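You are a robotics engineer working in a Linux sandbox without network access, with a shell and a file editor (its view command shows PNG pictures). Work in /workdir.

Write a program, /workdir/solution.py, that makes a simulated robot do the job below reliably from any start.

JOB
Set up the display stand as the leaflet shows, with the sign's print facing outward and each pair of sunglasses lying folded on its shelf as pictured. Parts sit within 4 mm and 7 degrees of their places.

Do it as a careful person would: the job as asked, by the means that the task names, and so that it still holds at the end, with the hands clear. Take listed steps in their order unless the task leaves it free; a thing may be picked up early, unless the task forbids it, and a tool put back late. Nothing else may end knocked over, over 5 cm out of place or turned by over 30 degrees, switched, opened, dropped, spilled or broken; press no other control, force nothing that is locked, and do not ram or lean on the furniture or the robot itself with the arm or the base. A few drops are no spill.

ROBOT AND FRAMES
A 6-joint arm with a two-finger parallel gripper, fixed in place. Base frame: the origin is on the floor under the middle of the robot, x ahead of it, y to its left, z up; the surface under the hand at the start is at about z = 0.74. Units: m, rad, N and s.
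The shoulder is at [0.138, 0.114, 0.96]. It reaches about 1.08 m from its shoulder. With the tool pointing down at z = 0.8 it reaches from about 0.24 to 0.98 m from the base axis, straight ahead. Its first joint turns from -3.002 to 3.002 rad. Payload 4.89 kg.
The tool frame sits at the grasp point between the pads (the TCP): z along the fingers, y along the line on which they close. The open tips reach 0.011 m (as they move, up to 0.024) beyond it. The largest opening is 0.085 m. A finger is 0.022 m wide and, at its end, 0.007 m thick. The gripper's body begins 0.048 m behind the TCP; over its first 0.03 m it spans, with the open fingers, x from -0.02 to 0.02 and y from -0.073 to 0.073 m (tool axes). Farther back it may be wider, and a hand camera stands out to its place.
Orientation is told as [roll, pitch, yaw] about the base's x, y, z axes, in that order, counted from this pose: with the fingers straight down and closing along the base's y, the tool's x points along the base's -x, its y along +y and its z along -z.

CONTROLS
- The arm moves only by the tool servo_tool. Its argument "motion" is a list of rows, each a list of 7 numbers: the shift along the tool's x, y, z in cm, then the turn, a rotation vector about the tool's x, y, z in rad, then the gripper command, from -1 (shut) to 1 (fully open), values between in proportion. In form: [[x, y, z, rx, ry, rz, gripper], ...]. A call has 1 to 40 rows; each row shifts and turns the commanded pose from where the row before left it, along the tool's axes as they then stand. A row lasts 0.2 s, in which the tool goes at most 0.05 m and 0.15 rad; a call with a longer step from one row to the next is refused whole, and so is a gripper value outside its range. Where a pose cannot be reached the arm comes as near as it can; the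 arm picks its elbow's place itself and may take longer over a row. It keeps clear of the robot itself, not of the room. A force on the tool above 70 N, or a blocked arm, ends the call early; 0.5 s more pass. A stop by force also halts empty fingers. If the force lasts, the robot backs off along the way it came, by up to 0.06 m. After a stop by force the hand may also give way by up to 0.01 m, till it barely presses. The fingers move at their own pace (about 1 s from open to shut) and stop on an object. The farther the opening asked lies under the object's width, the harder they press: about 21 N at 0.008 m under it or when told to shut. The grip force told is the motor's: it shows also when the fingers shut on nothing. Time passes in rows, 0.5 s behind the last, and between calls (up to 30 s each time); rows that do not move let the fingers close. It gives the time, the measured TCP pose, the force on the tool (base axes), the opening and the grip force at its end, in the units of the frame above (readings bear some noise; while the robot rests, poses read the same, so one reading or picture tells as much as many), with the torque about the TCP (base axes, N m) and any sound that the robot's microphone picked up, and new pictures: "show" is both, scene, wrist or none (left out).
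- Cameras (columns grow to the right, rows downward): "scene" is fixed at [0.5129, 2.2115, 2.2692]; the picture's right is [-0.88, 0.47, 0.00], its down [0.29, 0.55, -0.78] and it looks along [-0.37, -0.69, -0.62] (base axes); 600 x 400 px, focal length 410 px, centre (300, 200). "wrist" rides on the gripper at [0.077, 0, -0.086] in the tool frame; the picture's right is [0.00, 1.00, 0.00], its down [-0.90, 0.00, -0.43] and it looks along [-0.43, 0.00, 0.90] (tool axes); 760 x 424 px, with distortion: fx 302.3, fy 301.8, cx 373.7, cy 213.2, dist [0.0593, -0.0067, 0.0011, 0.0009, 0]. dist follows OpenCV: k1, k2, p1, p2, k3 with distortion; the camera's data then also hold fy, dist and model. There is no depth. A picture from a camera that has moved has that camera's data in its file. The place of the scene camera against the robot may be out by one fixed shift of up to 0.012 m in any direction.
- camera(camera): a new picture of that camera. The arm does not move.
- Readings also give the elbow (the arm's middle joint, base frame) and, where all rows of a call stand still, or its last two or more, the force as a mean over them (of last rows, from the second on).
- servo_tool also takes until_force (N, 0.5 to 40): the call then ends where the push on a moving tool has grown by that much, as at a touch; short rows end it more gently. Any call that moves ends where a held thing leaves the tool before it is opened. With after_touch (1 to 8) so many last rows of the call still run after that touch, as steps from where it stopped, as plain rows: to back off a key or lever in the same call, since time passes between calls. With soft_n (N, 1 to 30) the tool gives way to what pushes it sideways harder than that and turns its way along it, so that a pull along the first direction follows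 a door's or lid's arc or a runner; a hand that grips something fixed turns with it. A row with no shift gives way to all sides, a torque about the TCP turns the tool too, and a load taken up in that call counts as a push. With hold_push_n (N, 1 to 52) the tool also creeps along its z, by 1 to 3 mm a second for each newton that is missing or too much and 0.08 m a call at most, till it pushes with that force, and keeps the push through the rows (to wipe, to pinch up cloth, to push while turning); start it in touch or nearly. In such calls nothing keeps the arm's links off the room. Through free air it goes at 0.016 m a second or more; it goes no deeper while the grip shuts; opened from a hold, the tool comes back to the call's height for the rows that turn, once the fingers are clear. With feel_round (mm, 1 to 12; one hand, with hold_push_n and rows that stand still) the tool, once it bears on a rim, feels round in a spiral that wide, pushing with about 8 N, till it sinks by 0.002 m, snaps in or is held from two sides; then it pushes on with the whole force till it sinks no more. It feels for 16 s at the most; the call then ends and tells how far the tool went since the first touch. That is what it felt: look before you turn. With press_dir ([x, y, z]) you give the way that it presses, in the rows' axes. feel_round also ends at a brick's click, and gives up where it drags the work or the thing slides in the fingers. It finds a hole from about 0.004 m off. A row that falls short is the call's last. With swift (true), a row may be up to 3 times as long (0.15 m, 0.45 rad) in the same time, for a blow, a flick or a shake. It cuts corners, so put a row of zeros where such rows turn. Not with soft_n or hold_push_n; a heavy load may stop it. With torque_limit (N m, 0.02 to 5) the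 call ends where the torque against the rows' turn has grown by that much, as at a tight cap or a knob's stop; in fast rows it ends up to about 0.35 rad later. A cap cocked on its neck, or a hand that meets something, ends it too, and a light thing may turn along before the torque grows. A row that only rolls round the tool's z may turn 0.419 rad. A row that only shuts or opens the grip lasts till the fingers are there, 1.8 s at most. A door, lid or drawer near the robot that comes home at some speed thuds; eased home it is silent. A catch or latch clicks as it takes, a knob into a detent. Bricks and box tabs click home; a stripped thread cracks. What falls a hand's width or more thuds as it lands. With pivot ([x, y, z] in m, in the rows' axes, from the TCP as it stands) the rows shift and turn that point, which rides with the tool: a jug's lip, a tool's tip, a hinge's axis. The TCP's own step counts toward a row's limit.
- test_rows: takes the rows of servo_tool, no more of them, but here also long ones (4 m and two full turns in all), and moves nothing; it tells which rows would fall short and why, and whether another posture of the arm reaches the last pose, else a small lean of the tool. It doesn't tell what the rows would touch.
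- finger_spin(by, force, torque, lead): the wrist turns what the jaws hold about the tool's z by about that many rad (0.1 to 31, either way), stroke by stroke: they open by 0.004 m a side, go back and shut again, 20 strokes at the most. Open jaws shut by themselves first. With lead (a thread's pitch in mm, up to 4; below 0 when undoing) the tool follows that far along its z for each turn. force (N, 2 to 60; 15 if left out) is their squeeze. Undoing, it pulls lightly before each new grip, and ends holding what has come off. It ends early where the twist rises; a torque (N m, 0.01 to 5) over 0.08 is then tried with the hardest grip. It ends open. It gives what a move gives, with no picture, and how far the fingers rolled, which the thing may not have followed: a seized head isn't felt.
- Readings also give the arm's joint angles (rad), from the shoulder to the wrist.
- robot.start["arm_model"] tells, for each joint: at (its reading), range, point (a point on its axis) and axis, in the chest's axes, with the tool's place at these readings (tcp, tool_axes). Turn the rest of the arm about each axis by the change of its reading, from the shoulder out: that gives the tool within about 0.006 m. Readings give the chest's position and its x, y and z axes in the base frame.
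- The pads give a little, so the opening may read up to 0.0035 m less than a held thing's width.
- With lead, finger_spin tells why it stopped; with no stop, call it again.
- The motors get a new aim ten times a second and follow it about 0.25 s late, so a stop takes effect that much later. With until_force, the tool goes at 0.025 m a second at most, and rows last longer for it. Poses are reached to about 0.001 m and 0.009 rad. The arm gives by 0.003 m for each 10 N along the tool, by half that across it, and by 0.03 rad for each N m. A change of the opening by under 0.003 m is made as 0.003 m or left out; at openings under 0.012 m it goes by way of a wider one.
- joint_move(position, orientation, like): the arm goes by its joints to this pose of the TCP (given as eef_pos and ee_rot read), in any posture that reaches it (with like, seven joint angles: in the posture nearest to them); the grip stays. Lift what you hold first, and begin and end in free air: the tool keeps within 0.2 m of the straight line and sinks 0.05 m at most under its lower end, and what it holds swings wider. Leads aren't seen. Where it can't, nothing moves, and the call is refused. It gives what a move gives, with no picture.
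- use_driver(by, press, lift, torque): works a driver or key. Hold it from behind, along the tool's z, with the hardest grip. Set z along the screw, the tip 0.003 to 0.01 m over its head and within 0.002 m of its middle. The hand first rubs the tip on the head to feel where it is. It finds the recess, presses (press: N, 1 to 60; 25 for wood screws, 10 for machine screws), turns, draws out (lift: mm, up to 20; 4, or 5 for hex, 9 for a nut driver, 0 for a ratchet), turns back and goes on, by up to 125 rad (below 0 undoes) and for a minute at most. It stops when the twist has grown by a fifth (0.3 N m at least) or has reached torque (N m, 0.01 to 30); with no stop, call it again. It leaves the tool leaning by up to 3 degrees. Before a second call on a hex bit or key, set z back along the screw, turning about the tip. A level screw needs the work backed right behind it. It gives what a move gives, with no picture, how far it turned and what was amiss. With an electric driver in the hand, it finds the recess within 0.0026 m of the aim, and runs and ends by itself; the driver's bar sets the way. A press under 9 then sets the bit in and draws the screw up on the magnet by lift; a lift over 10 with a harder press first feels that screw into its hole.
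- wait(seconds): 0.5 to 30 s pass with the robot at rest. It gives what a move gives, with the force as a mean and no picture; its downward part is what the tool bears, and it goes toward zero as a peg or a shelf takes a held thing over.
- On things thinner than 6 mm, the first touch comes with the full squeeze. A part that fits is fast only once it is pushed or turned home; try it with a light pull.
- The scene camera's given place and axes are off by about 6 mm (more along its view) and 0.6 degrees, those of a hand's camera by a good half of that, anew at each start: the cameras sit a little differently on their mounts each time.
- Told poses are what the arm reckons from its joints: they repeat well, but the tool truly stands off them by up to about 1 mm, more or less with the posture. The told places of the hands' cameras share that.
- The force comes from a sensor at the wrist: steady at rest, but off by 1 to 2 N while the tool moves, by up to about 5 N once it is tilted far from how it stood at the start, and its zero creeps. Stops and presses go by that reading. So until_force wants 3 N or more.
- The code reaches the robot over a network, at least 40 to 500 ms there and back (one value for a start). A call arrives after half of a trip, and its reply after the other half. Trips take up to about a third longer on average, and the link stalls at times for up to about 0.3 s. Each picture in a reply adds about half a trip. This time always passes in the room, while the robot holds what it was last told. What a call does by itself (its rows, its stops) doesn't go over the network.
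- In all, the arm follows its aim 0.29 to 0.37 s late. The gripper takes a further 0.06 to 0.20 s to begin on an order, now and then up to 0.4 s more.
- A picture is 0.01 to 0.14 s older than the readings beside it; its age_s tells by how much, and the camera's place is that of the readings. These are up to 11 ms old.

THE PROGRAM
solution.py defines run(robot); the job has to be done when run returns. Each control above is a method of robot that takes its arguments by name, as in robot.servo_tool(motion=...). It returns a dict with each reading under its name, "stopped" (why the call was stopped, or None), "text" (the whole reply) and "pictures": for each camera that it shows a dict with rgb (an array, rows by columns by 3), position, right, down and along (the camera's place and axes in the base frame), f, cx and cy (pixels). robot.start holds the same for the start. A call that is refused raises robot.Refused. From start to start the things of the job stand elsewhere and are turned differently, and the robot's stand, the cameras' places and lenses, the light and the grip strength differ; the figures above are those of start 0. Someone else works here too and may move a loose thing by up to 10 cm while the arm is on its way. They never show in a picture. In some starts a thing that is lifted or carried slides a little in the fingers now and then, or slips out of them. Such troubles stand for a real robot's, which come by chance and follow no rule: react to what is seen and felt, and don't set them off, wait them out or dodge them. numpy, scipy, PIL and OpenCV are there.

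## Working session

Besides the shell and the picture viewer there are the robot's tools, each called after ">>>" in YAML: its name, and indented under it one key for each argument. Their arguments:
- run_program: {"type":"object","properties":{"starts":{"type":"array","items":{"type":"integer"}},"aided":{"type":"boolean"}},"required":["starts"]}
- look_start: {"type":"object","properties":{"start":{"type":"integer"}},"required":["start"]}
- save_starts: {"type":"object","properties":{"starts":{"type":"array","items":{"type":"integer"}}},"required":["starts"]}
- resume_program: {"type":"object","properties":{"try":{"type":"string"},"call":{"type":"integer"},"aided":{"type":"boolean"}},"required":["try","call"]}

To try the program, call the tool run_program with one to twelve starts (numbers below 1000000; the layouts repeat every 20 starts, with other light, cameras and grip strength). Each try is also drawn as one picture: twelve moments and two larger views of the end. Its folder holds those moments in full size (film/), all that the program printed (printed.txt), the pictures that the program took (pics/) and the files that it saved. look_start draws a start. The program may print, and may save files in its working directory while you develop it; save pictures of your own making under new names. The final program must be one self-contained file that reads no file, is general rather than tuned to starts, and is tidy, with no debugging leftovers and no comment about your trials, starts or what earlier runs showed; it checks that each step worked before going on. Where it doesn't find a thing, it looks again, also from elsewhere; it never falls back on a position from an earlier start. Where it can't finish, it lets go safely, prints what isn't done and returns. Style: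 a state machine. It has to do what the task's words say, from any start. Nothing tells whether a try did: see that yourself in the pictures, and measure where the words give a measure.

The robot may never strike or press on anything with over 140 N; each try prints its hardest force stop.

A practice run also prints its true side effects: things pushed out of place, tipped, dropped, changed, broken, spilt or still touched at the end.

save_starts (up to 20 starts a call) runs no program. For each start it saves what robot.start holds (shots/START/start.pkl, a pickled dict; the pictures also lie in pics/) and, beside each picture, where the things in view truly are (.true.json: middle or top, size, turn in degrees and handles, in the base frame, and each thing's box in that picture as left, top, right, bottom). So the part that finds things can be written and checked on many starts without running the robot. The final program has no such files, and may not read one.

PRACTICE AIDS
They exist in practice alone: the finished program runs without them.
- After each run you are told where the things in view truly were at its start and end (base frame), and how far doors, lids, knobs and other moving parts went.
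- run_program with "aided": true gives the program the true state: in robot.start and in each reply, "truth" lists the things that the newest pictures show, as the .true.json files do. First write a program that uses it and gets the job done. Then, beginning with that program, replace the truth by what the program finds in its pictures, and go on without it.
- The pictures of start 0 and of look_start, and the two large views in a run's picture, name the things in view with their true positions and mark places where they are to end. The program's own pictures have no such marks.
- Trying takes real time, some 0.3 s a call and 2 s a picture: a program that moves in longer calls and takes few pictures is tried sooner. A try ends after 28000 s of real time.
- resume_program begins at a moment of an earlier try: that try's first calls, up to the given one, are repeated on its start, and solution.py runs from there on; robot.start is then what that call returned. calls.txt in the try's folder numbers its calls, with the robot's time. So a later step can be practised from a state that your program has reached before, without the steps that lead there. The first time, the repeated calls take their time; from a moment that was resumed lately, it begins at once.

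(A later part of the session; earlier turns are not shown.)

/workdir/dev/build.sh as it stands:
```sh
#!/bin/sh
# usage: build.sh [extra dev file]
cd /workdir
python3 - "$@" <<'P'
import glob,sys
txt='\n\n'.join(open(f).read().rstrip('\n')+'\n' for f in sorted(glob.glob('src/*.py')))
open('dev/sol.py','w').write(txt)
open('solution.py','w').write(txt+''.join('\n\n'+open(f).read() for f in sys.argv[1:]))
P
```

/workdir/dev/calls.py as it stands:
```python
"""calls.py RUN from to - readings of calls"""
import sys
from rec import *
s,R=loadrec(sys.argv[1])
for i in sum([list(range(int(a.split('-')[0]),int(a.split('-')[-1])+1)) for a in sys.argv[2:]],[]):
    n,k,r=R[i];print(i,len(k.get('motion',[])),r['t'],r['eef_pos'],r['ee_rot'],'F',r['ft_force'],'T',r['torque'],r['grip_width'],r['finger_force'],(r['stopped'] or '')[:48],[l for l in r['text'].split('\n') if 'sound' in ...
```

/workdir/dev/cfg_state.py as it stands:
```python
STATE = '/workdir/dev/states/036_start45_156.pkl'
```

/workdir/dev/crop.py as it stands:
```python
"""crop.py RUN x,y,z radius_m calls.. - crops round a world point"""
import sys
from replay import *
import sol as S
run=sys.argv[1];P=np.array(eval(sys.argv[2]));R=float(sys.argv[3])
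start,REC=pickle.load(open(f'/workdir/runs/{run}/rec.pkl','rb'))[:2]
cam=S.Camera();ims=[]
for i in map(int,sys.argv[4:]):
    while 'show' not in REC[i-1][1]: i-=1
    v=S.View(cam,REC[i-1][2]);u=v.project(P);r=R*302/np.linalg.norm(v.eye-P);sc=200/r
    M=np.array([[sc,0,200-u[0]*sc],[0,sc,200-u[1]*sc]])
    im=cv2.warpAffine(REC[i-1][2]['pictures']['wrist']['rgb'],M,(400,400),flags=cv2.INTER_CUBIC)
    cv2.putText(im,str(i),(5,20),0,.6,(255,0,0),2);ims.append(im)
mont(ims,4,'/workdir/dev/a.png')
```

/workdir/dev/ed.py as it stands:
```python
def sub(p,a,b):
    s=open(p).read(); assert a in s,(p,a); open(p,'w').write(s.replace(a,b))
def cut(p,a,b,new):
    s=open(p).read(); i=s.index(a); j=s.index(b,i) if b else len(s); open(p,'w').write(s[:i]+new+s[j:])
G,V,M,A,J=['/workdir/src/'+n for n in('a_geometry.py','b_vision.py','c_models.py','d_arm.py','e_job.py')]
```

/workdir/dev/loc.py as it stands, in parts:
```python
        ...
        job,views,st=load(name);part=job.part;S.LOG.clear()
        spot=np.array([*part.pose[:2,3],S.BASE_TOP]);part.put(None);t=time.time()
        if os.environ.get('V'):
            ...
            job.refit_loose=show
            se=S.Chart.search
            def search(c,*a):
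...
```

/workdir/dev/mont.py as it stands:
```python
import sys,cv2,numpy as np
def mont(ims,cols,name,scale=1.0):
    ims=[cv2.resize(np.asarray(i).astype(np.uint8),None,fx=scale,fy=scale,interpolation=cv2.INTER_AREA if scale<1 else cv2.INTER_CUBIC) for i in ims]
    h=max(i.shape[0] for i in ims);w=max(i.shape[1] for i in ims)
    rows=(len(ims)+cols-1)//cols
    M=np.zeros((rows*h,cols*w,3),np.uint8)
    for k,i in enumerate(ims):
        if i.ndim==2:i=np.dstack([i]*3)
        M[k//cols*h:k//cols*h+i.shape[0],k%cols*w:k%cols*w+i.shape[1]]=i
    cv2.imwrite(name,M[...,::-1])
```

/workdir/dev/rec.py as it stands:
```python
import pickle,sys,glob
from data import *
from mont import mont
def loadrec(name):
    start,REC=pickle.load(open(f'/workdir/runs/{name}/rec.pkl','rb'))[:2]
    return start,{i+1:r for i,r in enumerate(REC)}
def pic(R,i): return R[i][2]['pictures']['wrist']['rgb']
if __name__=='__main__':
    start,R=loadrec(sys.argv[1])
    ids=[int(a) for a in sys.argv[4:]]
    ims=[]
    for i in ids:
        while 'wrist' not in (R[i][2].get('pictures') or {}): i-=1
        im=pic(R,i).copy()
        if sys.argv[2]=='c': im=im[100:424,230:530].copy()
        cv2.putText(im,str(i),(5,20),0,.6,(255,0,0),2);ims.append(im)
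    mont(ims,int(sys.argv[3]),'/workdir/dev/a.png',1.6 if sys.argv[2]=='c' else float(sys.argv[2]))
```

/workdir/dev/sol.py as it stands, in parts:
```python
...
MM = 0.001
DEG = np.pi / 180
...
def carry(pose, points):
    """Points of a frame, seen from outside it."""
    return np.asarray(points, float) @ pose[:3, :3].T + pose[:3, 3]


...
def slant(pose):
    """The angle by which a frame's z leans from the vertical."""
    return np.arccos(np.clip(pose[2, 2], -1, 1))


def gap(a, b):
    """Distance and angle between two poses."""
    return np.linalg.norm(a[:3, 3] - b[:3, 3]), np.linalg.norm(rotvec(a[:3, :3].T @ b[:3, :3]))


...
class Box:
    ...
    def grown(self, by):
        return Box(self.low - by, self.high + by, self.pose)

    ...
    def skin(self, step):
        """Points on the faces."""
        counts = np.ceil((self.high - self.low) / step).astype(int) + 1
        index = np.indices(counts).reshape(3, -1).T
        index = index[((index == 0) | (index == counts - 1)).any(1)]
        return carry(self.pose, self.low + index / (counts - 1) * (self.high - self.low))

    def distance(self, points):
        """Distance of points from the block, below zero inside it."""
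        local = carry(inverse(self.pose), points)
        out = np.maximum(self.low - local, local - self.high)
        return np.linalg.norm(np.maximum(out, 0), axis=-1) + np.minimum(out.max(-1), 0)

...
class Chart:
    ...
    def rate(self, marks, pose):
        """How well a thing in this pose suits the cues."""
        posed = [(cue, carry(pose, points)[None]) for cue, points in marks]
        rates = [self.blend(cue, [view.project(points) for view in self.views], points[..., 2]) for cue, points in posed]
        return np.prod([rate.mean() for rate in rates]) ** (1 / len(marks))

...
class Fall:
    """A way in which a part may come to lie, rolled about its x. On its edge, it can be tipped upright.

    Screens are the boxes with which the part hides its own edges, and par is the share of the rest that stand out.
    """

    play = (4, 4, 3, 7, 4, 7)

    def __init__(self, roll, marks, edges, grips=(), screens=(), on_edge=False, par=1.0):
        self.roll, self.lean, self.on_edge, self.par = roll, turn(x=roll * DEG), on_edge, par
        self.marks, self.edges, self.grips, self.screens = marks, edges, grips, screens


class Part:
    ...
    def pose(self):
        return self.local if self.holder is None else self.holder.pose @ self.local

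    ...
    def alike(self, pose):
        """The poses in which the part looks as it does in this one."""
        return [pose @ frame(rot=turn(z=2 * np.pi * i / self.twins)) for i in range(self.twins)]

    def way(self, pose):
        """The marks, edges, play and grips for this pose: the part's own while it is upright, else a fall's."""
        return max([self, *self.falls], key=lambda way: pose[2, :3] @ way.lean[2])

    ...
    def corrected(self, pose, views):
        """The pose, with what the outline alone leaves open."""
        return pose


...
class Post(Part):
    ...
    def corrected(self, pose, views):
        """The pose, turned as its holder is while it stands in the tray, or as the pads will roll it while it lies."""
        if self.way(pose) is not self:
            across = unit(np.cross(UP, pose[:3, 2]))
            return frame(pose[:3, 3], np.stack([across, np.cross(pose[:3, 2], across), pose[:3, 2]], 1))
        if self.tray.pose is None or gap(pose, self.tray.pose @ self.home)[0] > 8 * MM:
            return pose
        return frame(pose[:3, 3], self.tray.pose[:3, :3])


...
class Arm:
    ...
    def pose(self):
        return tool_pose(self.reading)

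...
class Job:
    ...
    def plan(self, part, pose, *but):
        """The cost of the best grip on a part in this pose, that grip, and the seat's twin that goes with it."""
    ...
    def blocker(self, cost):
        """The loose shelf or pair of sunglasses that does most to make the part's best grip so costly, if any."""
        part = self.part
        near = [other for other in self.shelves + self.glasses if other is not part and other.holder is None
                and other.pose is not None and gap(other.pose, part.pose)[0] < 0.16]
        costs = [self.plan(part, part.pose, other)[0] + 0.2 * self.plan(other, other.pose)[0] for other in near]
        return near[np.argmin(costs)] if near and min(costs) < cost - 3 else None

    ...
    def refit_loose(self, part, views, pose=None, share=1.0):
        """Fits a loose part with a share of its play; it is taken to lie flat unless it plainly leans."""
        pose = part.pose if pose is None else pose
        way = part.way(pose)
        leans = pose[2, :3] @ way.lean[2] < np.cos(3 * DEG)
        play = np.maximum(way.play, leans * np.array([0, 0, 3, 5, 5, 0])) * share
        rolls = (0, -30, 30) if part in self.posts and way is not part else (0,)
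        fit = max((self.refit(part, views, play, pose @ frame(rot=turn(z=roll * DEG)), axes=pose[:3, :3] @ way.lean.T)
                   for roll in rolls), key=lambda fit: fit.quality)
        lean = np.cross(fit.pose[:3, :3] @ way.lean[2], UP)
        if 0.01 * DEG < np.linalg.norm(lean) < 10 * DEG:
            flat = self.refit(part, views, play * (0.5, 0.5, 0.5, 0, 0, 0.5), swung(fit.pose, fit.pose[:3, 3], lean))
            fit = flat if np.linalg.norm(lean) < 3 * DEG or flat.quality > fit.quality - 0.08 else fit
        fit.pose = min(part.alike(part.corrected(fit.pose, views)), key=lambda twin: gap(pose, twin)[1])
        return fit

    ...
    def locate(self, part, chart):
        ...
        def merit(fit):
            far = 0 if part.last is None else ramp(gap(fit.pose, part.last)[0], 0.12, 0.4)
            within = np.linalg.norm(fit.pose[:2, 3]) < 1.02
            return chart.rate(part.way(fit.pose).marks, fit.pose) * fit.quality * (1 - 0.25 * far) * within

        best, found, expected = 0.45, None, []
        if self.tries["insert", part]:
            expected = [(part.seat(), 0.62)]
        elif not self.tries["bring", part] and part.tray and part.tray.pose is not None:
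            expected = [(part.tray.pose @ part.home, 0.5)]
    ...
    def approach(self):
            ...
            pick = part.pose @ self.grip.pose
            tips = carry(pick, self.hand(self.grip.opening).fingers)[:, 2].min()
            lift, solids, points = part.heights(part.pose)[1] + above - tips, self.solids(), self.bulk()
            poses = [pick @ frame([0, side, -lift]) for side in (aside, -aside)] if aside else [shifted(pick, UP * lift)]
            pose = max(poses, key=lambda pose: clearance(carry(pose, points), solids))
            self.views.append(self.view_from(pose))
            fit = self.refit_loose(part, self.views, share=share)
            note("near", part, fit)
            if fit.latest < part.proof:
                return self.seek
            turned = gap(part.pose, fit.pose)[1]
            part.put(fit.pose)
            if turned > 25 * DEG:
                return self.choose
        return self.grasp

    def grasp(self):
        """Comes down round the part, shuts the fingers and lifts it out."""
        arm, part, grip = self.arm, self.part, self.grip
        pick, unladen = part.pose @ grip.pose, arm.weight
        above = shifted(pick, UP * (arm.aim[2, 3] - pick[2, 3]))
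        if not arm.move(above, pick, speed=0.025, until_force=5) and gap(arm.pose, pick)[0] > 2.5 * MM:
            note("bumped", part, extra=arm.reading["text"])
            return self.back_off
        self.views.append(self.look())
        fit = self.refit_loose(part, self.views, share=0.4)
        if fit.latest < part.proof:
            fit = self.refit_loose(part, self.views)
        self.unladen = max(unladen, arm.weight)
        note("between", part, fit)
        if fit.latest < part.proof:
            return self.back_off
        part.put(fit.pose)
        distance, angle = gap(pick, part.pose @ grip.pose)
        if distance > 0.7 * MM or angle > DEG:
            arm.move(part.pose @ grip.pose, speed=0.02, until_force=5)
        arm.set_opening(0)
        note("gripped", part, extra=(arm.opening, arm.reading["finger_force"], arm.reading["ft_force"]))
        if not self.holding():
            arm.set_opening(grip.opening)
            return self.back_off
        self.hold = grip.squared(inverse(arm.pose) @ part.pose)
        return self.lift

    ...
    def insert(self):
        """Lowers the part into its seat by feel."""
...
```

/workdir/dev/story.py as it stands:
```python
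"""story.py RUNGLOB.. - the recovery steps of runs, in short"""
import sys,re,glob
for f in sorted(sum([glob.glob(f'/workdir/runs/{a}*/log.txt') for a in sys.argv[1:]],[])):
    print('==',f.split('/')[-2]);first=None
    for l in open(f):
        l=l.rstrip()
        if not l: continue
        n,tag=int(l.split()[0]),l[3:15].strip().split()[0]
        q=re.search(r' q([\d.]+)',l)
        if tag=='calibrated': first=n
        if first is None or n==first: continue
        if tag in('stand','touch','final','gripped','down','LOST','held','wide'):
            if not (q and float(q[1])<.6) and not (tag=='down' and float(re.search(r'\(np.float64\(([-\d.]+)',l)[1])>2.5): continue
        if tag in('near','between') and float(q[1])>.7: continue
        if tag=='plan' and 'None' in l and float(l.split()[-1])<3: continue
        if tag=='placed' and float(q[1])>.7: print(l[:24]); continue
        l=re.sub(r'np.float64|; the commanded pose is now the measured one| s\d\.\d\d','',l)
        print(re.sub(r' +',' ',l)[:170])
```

```bash
cd /workdir && python3 dev/calls.py 040_start43 128-137 | cut -c1-200; python3 dev/crop.py 040_start43 0.444,0.141,0.775 0.09 139 141 143 145; cp dev/a.png dev/b1.png;  python3 dev/crop.py 040_start43 0.384,-0.121,0.765 0.1 358 360 362 364 352 354; cp dev/a.png dev/b2.png; python3 -c "
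import cv2,numpy as np
ims=[cv2.imread(f'/workdir/dev/b{i}.png') for i in (1,2)]
cv2.imwrite('/workdir/dev/b.png',np.vstack([cv2.resize(i,(1400,int(i.shape[0]*1400/i.shape[1]))) for i in ims]))"
```

```text
128 6 327.6 [0.4386, 0.1756, 0.7994] [0.0, 0.723, -0.548] F [0.1, 0.2, 1.0] T [-0.09, -0.05, 0.06] 0.0339 0.1  []
129 1 328.6 [0.4387, 0.1756, 0.7996] [0.0, 0.721, -0.548] F [0.4, 0.2, 1.1] T [-0.1, -0.04, 0.07] 0.0339 0.0  []
130 1 330.5 [0.4387, 0.1757, 0.7996] [0.0, 0.721, -0.548] F [0.6, 0.4, 1.3] T [-0.09, -0.02, 0.07] 0.012 29.9  []
131 2 331.7 [0.4386, 0.1757, 0.8057] [0.0, 0.721, -0.548] F [0.2, 0.5, 0.3] T [-0.1, -0.05, 0.06] 0.012 29.7  []
132 4 333.5 [0.4383, 0.1758, 0.8333] [0.0, 0.721, -0.548] F [-0.6, 0.4, 0.1] T [-0.09, -0.1, 0.02] 0.012 29.5  []
133 27 336.1 [0.4794, 0.0902, 0.8435] [0.002, 0.47, -0.422] F [-1.0, -0.5, -0.1] T [0.03, -0.11, -0.06] 0.0 23.9 stopped in row 6: the held thing left the tool;  []
134 1 337.7 [0.4794, 0.0904, 0.8434] [0.0, 0.468, -0.422] F [-1.1, -0.3, -0.1] T [0.01, -0.11, -0.05] 0.0339 0.0  []
135 6 339.7 [0.479, 0.0904, 0.8937] [0.002, 0.468, -0.422] F [-0.3, -0.1, -0.3] T [0.03, 0.0, -0.01] 0.0339 0.1  []
136 5 341.5 [0.4786, 0.0904, 0.9337] [0.0, 0.468, -0.422] F [-0.2, -0.1, -0.5] T [0.02, 0.0, 0.0] 0.0339 0.0  []
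137 1 343.4 [0.4786, 0.0903, 0.9337] [0.0, 0.468, -0.422] F [-0.5, 0.3, -0.4] T [-0.03, -0.05, 0.01] 0.0849 0.0  []
```

View /workdir/dev/b.png

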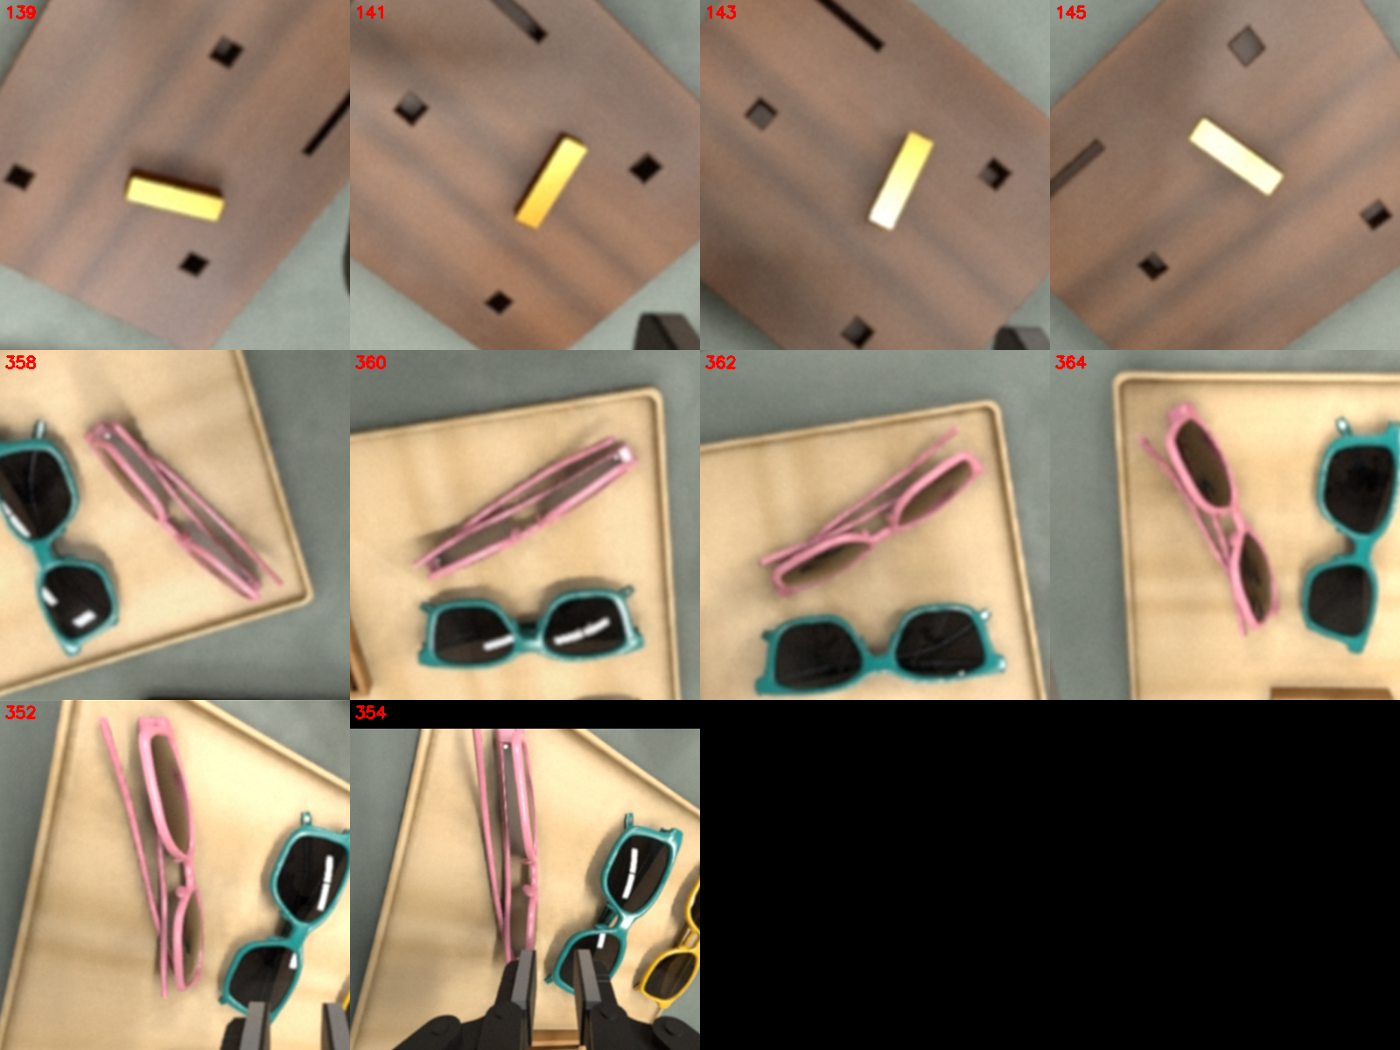

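```bash
cd /workdir && sed -i 's/            se=S.Chart.search$/            se=S.Chart.__dict__.get("se0") or S.Chart.search; S.Chart.se0=se/' dev/loc.py && V=1 timeout 400 python3 dev/loc.py 040_start43_325 040_start43_354 | cut -c1-170 | grep -v 'q0.[0-4]'
```

```text
  search [(0.47, [0.403, 0.025, 0.763]), (0.45, [0.421, 0.022, 0.763]), (0.44, [0.448, -0.182, 0.763]), (0.44, [0.451, -0.164, 0.763])]
  search [(0.53, [0.211, 0.001, 0.895]), (0.5, [0.529, -0.152, 0.775]), (0.49, [0.22, 0.019, 0.895]), (0.49, [0.214, -0.017, 0.895])]
  search [(0.51, [0.454, -0.146, 0.748]), (0.48, [0.529, -0.155, 0.748]), (0.47, [0.376, -0.128, 0.748]), (0.47, [0.46, -0.128, 0.748])]
  search [(0.48, [0.385, -0.119, 0.769]), (0.46, [0.367, -0.125, 0.769]), (0.46, [0.37, -0.143, 0.769]), (0.46, [0.382, -0.101, 0.769])]
  search [(0.57, [0.382, -0.122, 0.764]), (0.51, [0.376, -0.104, 0.778]), (0.49, [0.388, -0.158, 0.764]), (0.47, [0.385, -0.14, 0.778])]
   fit [ 0.384 -0.121  0.765] up [-0.    -0.999  0.035] q0.66 s1.00  E[-0.2 -0.5 -0.4] -0 t83
  search [(0.51, [0.454, -0.137, 0.77]), (0.46, [0.451, -0.155, 0.77]), (0.46, [0.43, -0.134, 0.77]), (0.45, [0.385, 0.028, 0.765])]
  search [(0.51, [0.529, -0.158, 0.756]), (0.5, [0.385, -0.122, 0.76]), (0.5, [0.367, -0.113, 0.756]), (0.5, [0.373, -0.143, 0.76])]
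  search [(0.55, [0.382, -0.119, 0.77]), (0.52, [0.364, -0.113, 0.764]), (0.47, [0.388, -0.14, 0.768]), (0.47, [0.37, -0.137, 0.764])]
   fit [ 0.385 -0.121  0.763] up [0.024 0.775 0.631] q0.57 s1.00  E[-0.1 -1.9 -0.9] -180 t83
  search [(0.62, [0.382, -0.119, 0.767]), (0.52, [0.385, -0.137, 0.767]), (0.5, [0.361, -0.092, 0.764]), (0.49, [0.364, -0.11, 0.764])]
   fit [ 0.384 -0.121  0.766] up [-0.    -0.999  0.035] q0.66 s1.00  E[-0.2 -0.5 -0.4] -0 t83
   fit [ 0.384 -0.121  0.766] up [-0.    -0.999  0.035] q0.66 s1.00  E[-0.1 -0.6 -0.4] -0 t83
040_start43_325 pink sunglasses 4s NOT FOUND
  search [(0.47, [0.408, 0.023, 0.763]), (0.47, [0.387, 0.035, 0.763]), (0.43, [0.426, 0.014, 0.763]), (0.43, [0.441, -0.136, 0.763])]
  search [(0.51, [0.225, 0.014, 0.895]), (0.51, [0.225, -0.004, 0.895]), (0.5, [0.447, -0.142, 0.775]), (0.48, [0.399, 0.035, 0.761])]
  search [(0.51, [0.456, -0.145, 0.748]), (0.5, [0.543, -0.157, 0.748]), (0.48, [0.42, 0.038, 0.748]), (0.47, [0.39, -0.148, 0.762])]
  search [(0.49, [0.384, -0.118, 0.769]), (0.47, [0.363, -0.109, 0.769]), (0.46, [0.381, -0.1, 0.769]), (0.46, [0.393, -0.169, 0.769])]
  search [(0.61, [0.384, -0.121, 0.764]), (0.52, [0.375, -0.103, 0.764]), (0.5, [0.384, -0.139, 0.778]), (0.49, [0.393, -0.163, 0.778])]
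   fit [ 0.384 -0.121  0.764] up [-0.    -0.999  0.035] q0.66 s1.00  E[ 0.2  0.5 -0.3] 0 t83
  search [(0.51, [0.543, -0.154, 0.77]), (0.45, [0.405, 0.023, 0.765]), (0.45, [0.387, 0.032, 0.765]), (0.44, [0.543, -0.172, 0.77])]
  search [(0.51, [0.375, -0.145, 0.756]), (0.51, [0.45, -0.139, 0.756]), (0.5, [0.384, -0.121, 0.76]), (0.5, [0.372, -0.103, 0.756])]
  search [(0.54, [0.366, -0.115, 0.764]), (0.52, [0.387, -0.118, 0.768]), (0.48, [0.393, -0.154, 0.77]), (0.47, [0.393, -0.136, 0.768])]
   fit [ 0.385 -0.121  0.763] up [0.011 0.766 0.643] q0.53 s1.00  E[ 0.1 -2.2  0.2] -180 t83
  search [(0.65, [0.384, -0.124, 0.767]), (0.52, [0.378, -0.106, 0.767]), (0.5, [0.387, -0.142, 0.767]), (0.49, [0.36, -0.091, 0.764])]
   fit [ 0.384 -0.121  0.764] up [-0.    -0.999  0.035] q0.66 s1.00  E[ 0.2  0.6 -0.3] 0 t83
040_start43_354 pink sunglasses 4s NOT FOUND
```

```bash
cd /workdir && cp -r src src_v040 && python3 - <<'EOF'
import sys; sys.path.insert(0,'/workdir/dev')
from ed import *
sub(J,"""            within = np.linalg.norm(fit.pose[:2, 3]) < 1.02
            return chart.rate(part.way(fit.pose).marks, fit.pose) * fit.quality * (1 - 0.25 * far) * within

        best, found, expected = 0.45, None, []
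""","""            within = np.linalg.norm(fit.pose[:2, 3]) < 1.02
            core = carry(fit.pose, part.boxes[0].grown(-2 * MM).skin(6 * MM))
            apart = sum((box.distance(core) < 0).mean() for box in alike) < 0.3
            return chart.rate(part.way(fit.pose).marks, fit.pose) * fit.quality * (1 - 0.25 * far) * within * apart

        best, found, expected = 0.35 if self.tries["seek", part] or self.tries["survey", part] else 0.45, None, []
""")
sub(J,"0.2 * self.plan(other, other.pose)[0] for other in near]","0.2 * min(self.plan(other, other.pose)[0], 40)\n                 for other in near]")
sub(J,"""        fit.pose = min(part.alike(part.corrected(fit.pose, views)), key=lambda twin: gap(pose, twin)[1])
""","""        fit.pose = part.corrected(min(part.alike(fit.pose), key=lambda twin: gap(pose, twin)[1]), views)
""")
sub(J,"""            if fit.latest < part.proof:
                return self.seek
""","""            if fit.latest < part.way(fit.pose).proof:
                return self.seek
""")
sub(J,"""        fit = self.refit_loose(part, self.views, share=0.4)
        if fit.latest < part.proof:
""","""        fit, proof = self.refit_loose(part, self.views, share=0.4), part.way(part.pose).proof
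        if fit.latest < proof:
""")
sub(J,"""        if fit.latest < part.proof:
            return self.back_off
""","""        if fit.latest < proof or gap(part.pose, fit.pose)[1] > 25 * DEG:
            return self.back_off
""")
sub(M,"""    play = (4, 4, 3, 7, 4, 7)

""","""    play = (4, 4, 3, 7, 4, 7)
    proof = 0.45

""")
sub(M,"        if self.way(pose) is not self:\n            across","        if slant(pose) > 45 * DEG:\n            across")
EOF
(timeout 280 python3 dev/state.py 040_start41:83,222; timeout 280 python3 dev/state.py 040_start49:86) 2>&1 | tail
```

```text
040_start41 83 tall post
040_start41 222 shelf for the short post
040_start49 86 medium post
```

```bash
cd /workdir && dev/build.sh && timeout 580 python3 dev/loc.py 040_start41_83 040_start43_325 040_start43_354 040_start43_203 040_start49_86 036_start45_156 036_start45_180 036_start45_268 036_start39_128 036_start39_260 036_start39_287 036_start47_265 024_start22_160 | cut -c1-330; ls dev/states
```

```text
040_start41_83 tall post 12s  tall post q0.78 s1.00 at [ 0.862 -0.029  0.765] yaw 136.1 E[ 1.1 -1.8 -0.2] 0 t111 merit 0.71 slant 112
    plan 0.5 (180, np.float64(0.034), 'tilt 28') 0.0s
040_start43_325 pink sunglasses 4s NOT FOUND
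040_start43_354 pink sunglasses 4s NOT FOUND
040_start43_203 medium post 5s  medium po q0.82 s1.00 at [0.436 0.155 0.784] yaw -2.7 E[-0.3  0.4 -0.2] 0 t75 merit 0.66 slant 74
    plan 0.1 (180, np.float64(0.034), 'tilt 66') 0.0s
040_start49_86 medium post 9s  sh-medium q0.82 s1.00 at [ 0.657 -0.075  0.76 ] yaw 43.7 E[0.1 0.1 0.1] -0 t47 merit 0.69 slant 45 |  medium po q0.78 s1.00 at [ 0.653 -0.129  0.756] yaw 125.6 E[ 0.1  2.  -1. ] -0 t86 merit 0.49 slant 97
    plan 46.9 (90, np.float64(0.022), 'tilt 7') 0.2s
036_start45_156 tall post 9s  sh-medium q0.99 s1.00 at [ 0.688 -0.048  0.76 ] yaw 44.1 E[ 0.  0. -0.] 0 t47 merit 0.80 slant 48 |  tall post q0.84 s1.00 at [ 0.666 -0.128  0.755] yaw 141.8 E[-1.6 -0.1  0.6] 6 t87 merit 0.60 slant 94
    plan 39.7 (180, np.float64(0.022), 'tilt 46') 0.3s
036_start45_180 tall post 6s  tall post q0.80 s1.00 at [ 0.664 -0.13   0.756] yaw -37.8 E[1.4 0.5 2.2] 6 t87 merit 0.59 slant 87
    plan 35.6 (90, np.float64(0.034), 'tilt 3') 0.3s
036_start45_268 sign 8s  sign     q0.76 s1.00 at [ 0.379 -0.345  0.744] yaw -124.0 E[ 1.   6.  -1.8] -1 t94 merit 0.50 slant 90
    plan 8.1 (-90, np.float64(0.07), 'tilt 0') 0.1s
036_start39_128 sign 2s  sign     q0.87 s1.00 at [ 0.5   -0.638  0.771] yaw 119.4 merit 0.74 slant 180
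    plan 0.2 (-90, np.float64(0.085), 'tilt 50') 0.0s
036_start39_260 pink sunglasses 5s  pink sung q1.00 s1.00 at [ 0.391 -0.322  0.764] yaw 179.4 merit 0.88 slant 28
    plan 7.3 (0, np.float64(0.036000000000000004), 'tilt 28') 0.3s
036_start39_287 pink sunglasses 4s  pink sung q0.98 s0.70 at [ 0.381 -0.338  0.753] yaw -174.0 merit 0.69 slant 145 |  sample tr q0.08 s0.58 at [ 0.541 -0.559  0.74 ] yaw -116.9 
    plan 0.3 (0, np.float64(0.058), 'tilt 42') 0.0s
036_start47_265 pink sunglasses 2s  pink sung q0.97 s0.99 at [0.809 0.074 0.76 ] yaw -15.3 E[-0.2 -0.1  0.4] -0 t83 merit 0.79 slant 84
    plan 6.0 (-88, np.float64(0.018000000000000002), 'tilt 25') 0.0s
024_start22_160 shelf for the tall post 4s  sh-tall p q0.94 s1.00 at [ 0.582 -0.117  0.779] yaw 22.6 E[ 0.3 -0.1  0.2] -0 t0 merit 0.78 slant 0
    plan 4.4 (0, np.float64(0.062), 'tilt 0') 0.4s
017_start1_178.pkl
017_start1_224.pkl
017_start1_289.pkl
017_start1_331.pkl
017_start1_373.pkl
017_start1_41.pkl
017_start1_411.pkl
017_start1_86.pkl
023_start12_130.pkl
023_start12_172.pkl
023_start12_200.pkl
023_start12_260.pkl
023_start12_310.pkl
023_start12_348.pkl
023_start12_386.pkl
023_start15_180.pkl
023_start15_271.pkl
023_start15_313.pkl
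023_start4_125.pkl
023_start4_206.pkl
023_start4_237.pkl
023_start4_293.pkl
023_start4_362.pkl
024_start22_160.pkl
036_start39_128.pkl
036_start39_260.pkl
036_start39_287.pkl
036_start45_156.pkl
036_start45_180.pkl
036_start45_268.pkl
036_start47_265.pkl
040_start41_222.pkl
040_start41_83.pkl
040_start43_203.pkl
040_start43_325.pkl
040_start43_354.pkl
040_start49_86.pkl
lp_036_start45.pkl
lp_040_start40.pkl
lp_040_start41.pkl
lp_040_start42.pkl
lp_040_start43.pkl
lp_040_start49.pkl
```

```bash
cd /workdir && sed -i 's/part.put(None);t=time.time()/part.put(None);job.tries["seek",part]+=1;job.tries["approach",part]+=1;job.tries["bring",part]+=1;t=time.time()/' dev/loc.py && timeout 580 python3 dev/loc.py 040_start43_325 040_start43_354 040_start41_83 | cut -c1-330; cat dev/rs.sh dev/resume.py; dev/rs.sh 040_start49_86
```

```text
040_start43_325 pink sunglasses 4s  pink sung q0.66 s1.00 at [ 0.384 -0.121  0.765] yaw -75.0 E[-0.2 -0.5 -0.4] -0 t83 merit 0.40 slant 88
    plan 6.0 (-88, np.float64(0.018000000000000002), 'tilt 21') 0.0s
040_start43_354 pink sunglasses 4s  pink sung q0.66 s1.00 at [ 0.384 -0.121  0.764] yaw -74.8 E[ 0.2  0.5 -0.3] 0 t83 merit 0.42 slant 88
    plan 6.0 (-88, np.float64(0.018000000000000002), 'tilt 21') 0.0s
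040_start41_83 tall post 12s  tall post q0.78 s1.00 at [ 0.862 -0.029  0.765] yaw 136.1 E[ 1.1 -1.8 -0.2] 0 t111 merit 0.71 slant 112
    plan 0.5 (180, np.float64(0.034), 'tilt 28') 0.0s
#!/bin/sh
# usage: rs.sh STATE - builds the resume variant
cd /workdir; echo "STATE = '/workdir/dev/states/$1.pkl'" > dev/cfg_state.py; dev/build.sh dev/harness.py dev/cfg_state.py dev/resume.py
# dev only: takes up the job from a saved state and ends when that part is placed
def restore(job, st):
    job.arm.camera.mount, job.arm.camera.cast, job.clearings = st['mount'], st['cast'], st['clearings']
    for t in [job.base, job.leaflet] + job.trays + job.parts:
        pose, mounted = st['things'][t.name]
        t.last = frame([9, 9, 9]) if t in job.parts else None
        t.put(pose, job.base if mounted else None)
    places, room = job.clearings
    middles = [t.pose[:2, 3] for t in [job.base] + job.parts if t.pose is not None and t.name != st['part']]
    job.arm.keep_within([places[room > 0.012, :2]], middles + [np.zeros(2)], 0.29)
    job.part = next(p for p in job.parts if p.name == st['part'])
    job.arm.command = st['command']
    job.tries['approach', job.part] = 1

class Job(Job):
    def run(self):
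        restore(self, pickle.load(open(STATE, 'rb')))
        target, state = self.part, self.seek
        self.parts.remove(target); self.parts.insert(0, target)
        LOG.append('  0 calibrated')
        while state and target.holder is not self.base:
            if state == self.give_up:
                LOG.append('%3d GAVE UP' % len(REC))
                break
            state = state()
```

>>> resume_program:
  try: "040_start49"
  call: 86
  aided: true

```text
start 49: the program ran to its end; ended at 473 s after 116 calls; force stops 0; side effects: none; picture: runs/041_start49/film.png
truly, at the start (base frame, m): walnut display base middle [0.49, -0.245, 0.754], turned -79.0 degrees; short brass post middle [0.688, 0.088, 0.77], turned -136.0 degrees; white display shelf middle [0.599, 0.001, 0.756], turned -136.0 degrees; yellow sunglasses middle [0.346, -0.479, 0.763], turned -137.0 degrees; medium brass post middle [0.747, 0.029, 0.787], turned -136.0 degrees; white display shelf middle [0.657, -0.058, 0.756], turned -136.0 degrees; teal sunglasses middle [0.291, -0.418, 0.765], turned -138.0 degrees; tall brass post middle [0.805, -0.03, 0.805], turned -136.0 degrees; white display shelf middle [0.715, -0.118, 0.756], turned -136.0 degrees; pink sunglasses middle [0.234, -0.357, 0.763], turned -137.0 degrees; black name sign middle [0.2, -0.501, 0.776], turned 132.0 degrees; pink sunglasses inner arm middle [0.243, -0.362, 0.752], turned to -0.0 degrees (shut 0.0, open 86.0); teal sunglasses inner arm middle [0.303, -0.421, 0.752], turned to -0.0 degrees (shut 0.0, open 86.0); teal sunglasses outer arm middle [0.291, -0.431, 0.748], turned to -0.0 degrees (shut 0.0, open 86.0); sample tray middle [0.268, -0.438, 0.749], turned -138.0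 degrees; yellow sunglasses inner arm middle [0.355, -0.484, 0.752], turned to -0.0 degrees (shut 0.0, open 86.0)
truly, at the end (base frame, m): walnut display base middle [0.49, -0.244, 0.754], turned -79.0 degrees; short brass post middle [0.43, -0.198, 0.773], turned -169.0 degrees; white display shelf middle [0.599, 0.001, 0.756], turned -136.0 degrees; yellow sunglasses middle [0.346, -0.479, 0.763], turned -137.0 degrees; medium brass post middle [0.504, -0.298, 0.79], turned 11.0 degrees; white display shelf middle [0.398, -0.673, 0.751], turned 100.0 degrees; teal sunglasses middle [0.291, -0.418, 0.765], turned -138.0 degrees; tall brass post middle [0.804, -0.03, 0.805], turned -136.0 degrees; white display shelf middle [0.797, 0.206, 0.751], turned -179.0 degrees; pink sunglasses middle [0.234, -0.357, 0.763], turned -137.0 degrees; black name sign middle [0.2, -0.501, 0.776], turned 132.0 degrees; display leaflet middle [0.706, -0.451, 0.873], turned -126.0 degrees; teal sunglasses inner arm middle [0.303, -0.421, 0.752], turned to -0.0 degrees (shut 0.0, open 86.0); yellow sunglasses outer arm middle [0.35, -0.488, 0.748], turned to 0.7 degrees (shut 0.0, open 86.0); teal sunglasses outer arm middle [0.291, -0.431, 0.748], turned to -0.0 degrees (shut 0.0, open 86.0); pink sunglasses inner arm middle [0.243, -0.362, 0.752], turned to -0.0 degrees (shut 0.0, open 86.0)
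truly, parts that move: pink sunglasses inner arm turns from 0 (shut) to 86 (open) degrees: -0 at the start, -0 to -0 on the way, -0 at the end; teal sunglasses inner arm turns from 0 (shut) to 86 (open) degrees: -0 at the start, -0 to -0 on the way, -0 at the end; teal sunglasses outer arm turns from 0 (shut) to 86 (open) degrees: -0 at the start, -0 to -0 on the way, -0 at the end; yellow sunglasses inner arm turns from 0 (shut) to 86 (open) degrees: -0 at the start, -0 to -0 on the way, -0 at the end; yellow sunglasses outer arm turns from 0 (shut) to 86 (open) degrees: 0.7 at the start, 0.7 to 0.7 on the way, 0.7 at the end
```

```bash
cd /workdir; python3 dev/story.py 041 | cut -c1-160; dev/rs.sh 040_start43_325
```

```text
== 041_start49
 10 found sh-medium q0.84 at [ 0.6569 -0.0752 0.76 ] yaw 43.6 E[-0.3 -0. 0.1] -0 t47 merit 0.71 slant 45
 10 found medium po q0.72 at [ 0.6531 -0.1302 0.7539] yaw 126.9 E[-0.4 -0.1 -1.4] 1 t86 merit 0.48 slant 90
 10 plan medium po 90 46.3
 10 blocker sh-medium
 10 plan sh-medium None inf
 13 nudged sh-medium
 23 found sh-medium q0.88 at [ 0.653 -0.0711 0.7562] yaw 44.3 E[-0.1 -0. 0.2] 0 t0 merit 0.82 slant 0
 23 plan medium po 0 32.5
 23 blocker sh-medium
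 33 landing sh-medium (array([ 0.398, -0.673, 0.751]), None, 1)
 35 landed sh-medium ((-0.7), [0.0, 0.0, 0.3])
 47 found sh-medium q0.92 at [ 0.3979 -0.6726 0.753 ] yaw 100.1 E[ 0.4 -0. 2. ] 0 t0 merit 0.83 slant 0
 47 plan medium po 180 25.5
 47 blocker sh-tall p
 57 landing sh-tall p (array([0.798, 0.207, 0.751]), None, 1)
 59 landed sh-tall p ((-0.3), [-0.4, -0.1, 0.3])
 71 found sh-tall p q0.90 at [0.7975 0.2063 0.7509] yaw 0.6 E[ 0.5 0.3 -0.1] -0 t0 merit 0.84 slant 0
 71 plan medium po 180 1.6
 81 landing medium po (array([ 0.51 , -0.433, 0.782]), 180, 1)
 83 landed medium po ((-0.8), [-0.2, -0.5, -0.1])
 95 found medium po q0.73 at [ 0.5096 -0.4317 0.7835] yaw 44.5 E[-0.1 0.5 1.5] 3 t0 merit 0.53 slant 0
116 placed     medium po
```

>>> resume_program:
  try: "040_start43"
  call: 325
  aided: true

```text
start 43: the program ran to its end; ended at 1088 s after 108 calls; force stops 0; side effects: none; picture: runs/042_start43/film.png
truly, at the start (base frame, m): walnut display base middle [0.447, 0.128, 0.754], turned -119.0 degrees; white display shelf middle [0.375, 0.407, 0.756], turned -96.0 degrees; yellow sunglasses middle [0.534, -0.155, 0.763], turned -98.0 degrees; medium brass post middle [0.472, 0.523, 0.787], turned -96.0 degrees; white display shelf middle [0.458, 0.398, 0.756], turned -96.0 degrees; teal sunglasses middle [0.453, -0.143, 0.765], turned -98.0 degrees; tall brass post middle [0.554, 0.513, 0.805], turned -96.0 degrees; white display shelf middle [0.54, 0.389, 0.756], turned -96.0 degrees; pink sunglasses middle [0.37, -0.131, 0.763], turned -98.0 degrees; black name sign middle [0.435, -0.264, 0.776], turned 172.0 degrees; display leaflet middle [0.749, 0.071, 0.873], turned -97.0 degrees; teal sunglasses inner arm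 middle [0.464, -0.137, 0.752], turned to -0.0 degrees (shut 0.0, open 86.0); yellow sunglasses outer arm middle [0.543, -0.159, 0.748], turned to 0.7 degrees (shut 0.0, open 86.0); teal sunglasses outer arm middle [0.461, -0.152, 0.748], turned to -0.0 degrees (shut 0.0, open 86.0)
truly, at the end (base frame, m): walnut display base middle [0.447, 0.128, 0.754], turned -119.0 degrees; short brass post middle [0.444, 0.141, 0.774], turned -100.0 degrees; white display shelf middle [0.375, 0.407, 0.756], turned -96.0 degrees; yellow sunglasses middle [0.546, -0.155, 0.763], turned -99.0 degrees; medium brass post middle [0.436, 0.156, 0.784], turned 177.0 degrees; white display shelf middle [0.525, 0.148, 0.864], turned -119.0 degrees; teal sunglasses middle [0.452, -0.142, 0.765], turned -102.0 degrees; tall brass post middle [0.525, 0.148, 0.808], turned -119.0 degrees; white display shelf middle [0.54, 0.389, 0.756], turned -96.0 degrees; pink sunglasses middle [0.52, 0.151, 0.89], turned -118.0 degrees; black name sign middle [0.361, 0.101, 0.779], turned -119.0 degrees; pink sunglasses inner arm middle [0.53, 0.149, 0.879], turned to -0.0 degrees (shut 0.0, open 86.0); display leaflet middle [0.749, 0.071, 0.873], turned -97.0 degrees; sample tray middle [0.448, -0.172, 0.749], turned -98.0 degrees; post tray middle [0.461, 0.428, 0.751], turned -96.0 degrees
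truly, parts that move: teal sunglasses inner arm turns from 0 (shut) to 86 (open) degrees: -0 at the start, -0 to -0 on the way, -0 at the end; yellow sunglasses outer arm turns from 0 (shut) to 86 (open) degrees: 0.7 at the start, 0.5 to 0.7 on the way, 0.7 at the end; teal sunglasses outer arm turns from 0 (shut) to 86 (open) degrees: -0 at the start, -0 to -0 on the way, -0 at the end; pink sunglasses outer arm turns from 0 (shut) to 86 (open) degrees: 2.3 at the start, -0 to 2.8 on the way, 0.7 at the end; pink sunglasses inner arm turns from 0 (shut) to 86 (open) degrees: 0.3 at the start, -0 to 0.3 on the way, -0 at the end; yellow sunglasses inner arm turns from 0 (shut) to 86 (open) degrees: -0 at the start, -0 to -0 on the way, -0 at the end
```

```bash
cd /workdir; cat > dev/cfg.py <<'EOF'
SEED = 5
CHANCE = dict(Post=0.4, Sign=0.4, Shelf=0.3, Glasses=0.35)
SHARE = (0.1, 0.95)
CAP = dict(seek=10, approach=13, survey=2)
EOF
dev/build.sh dev/harness.py dev/cfg.py dev/drop.py
```

```text
(no output)
```

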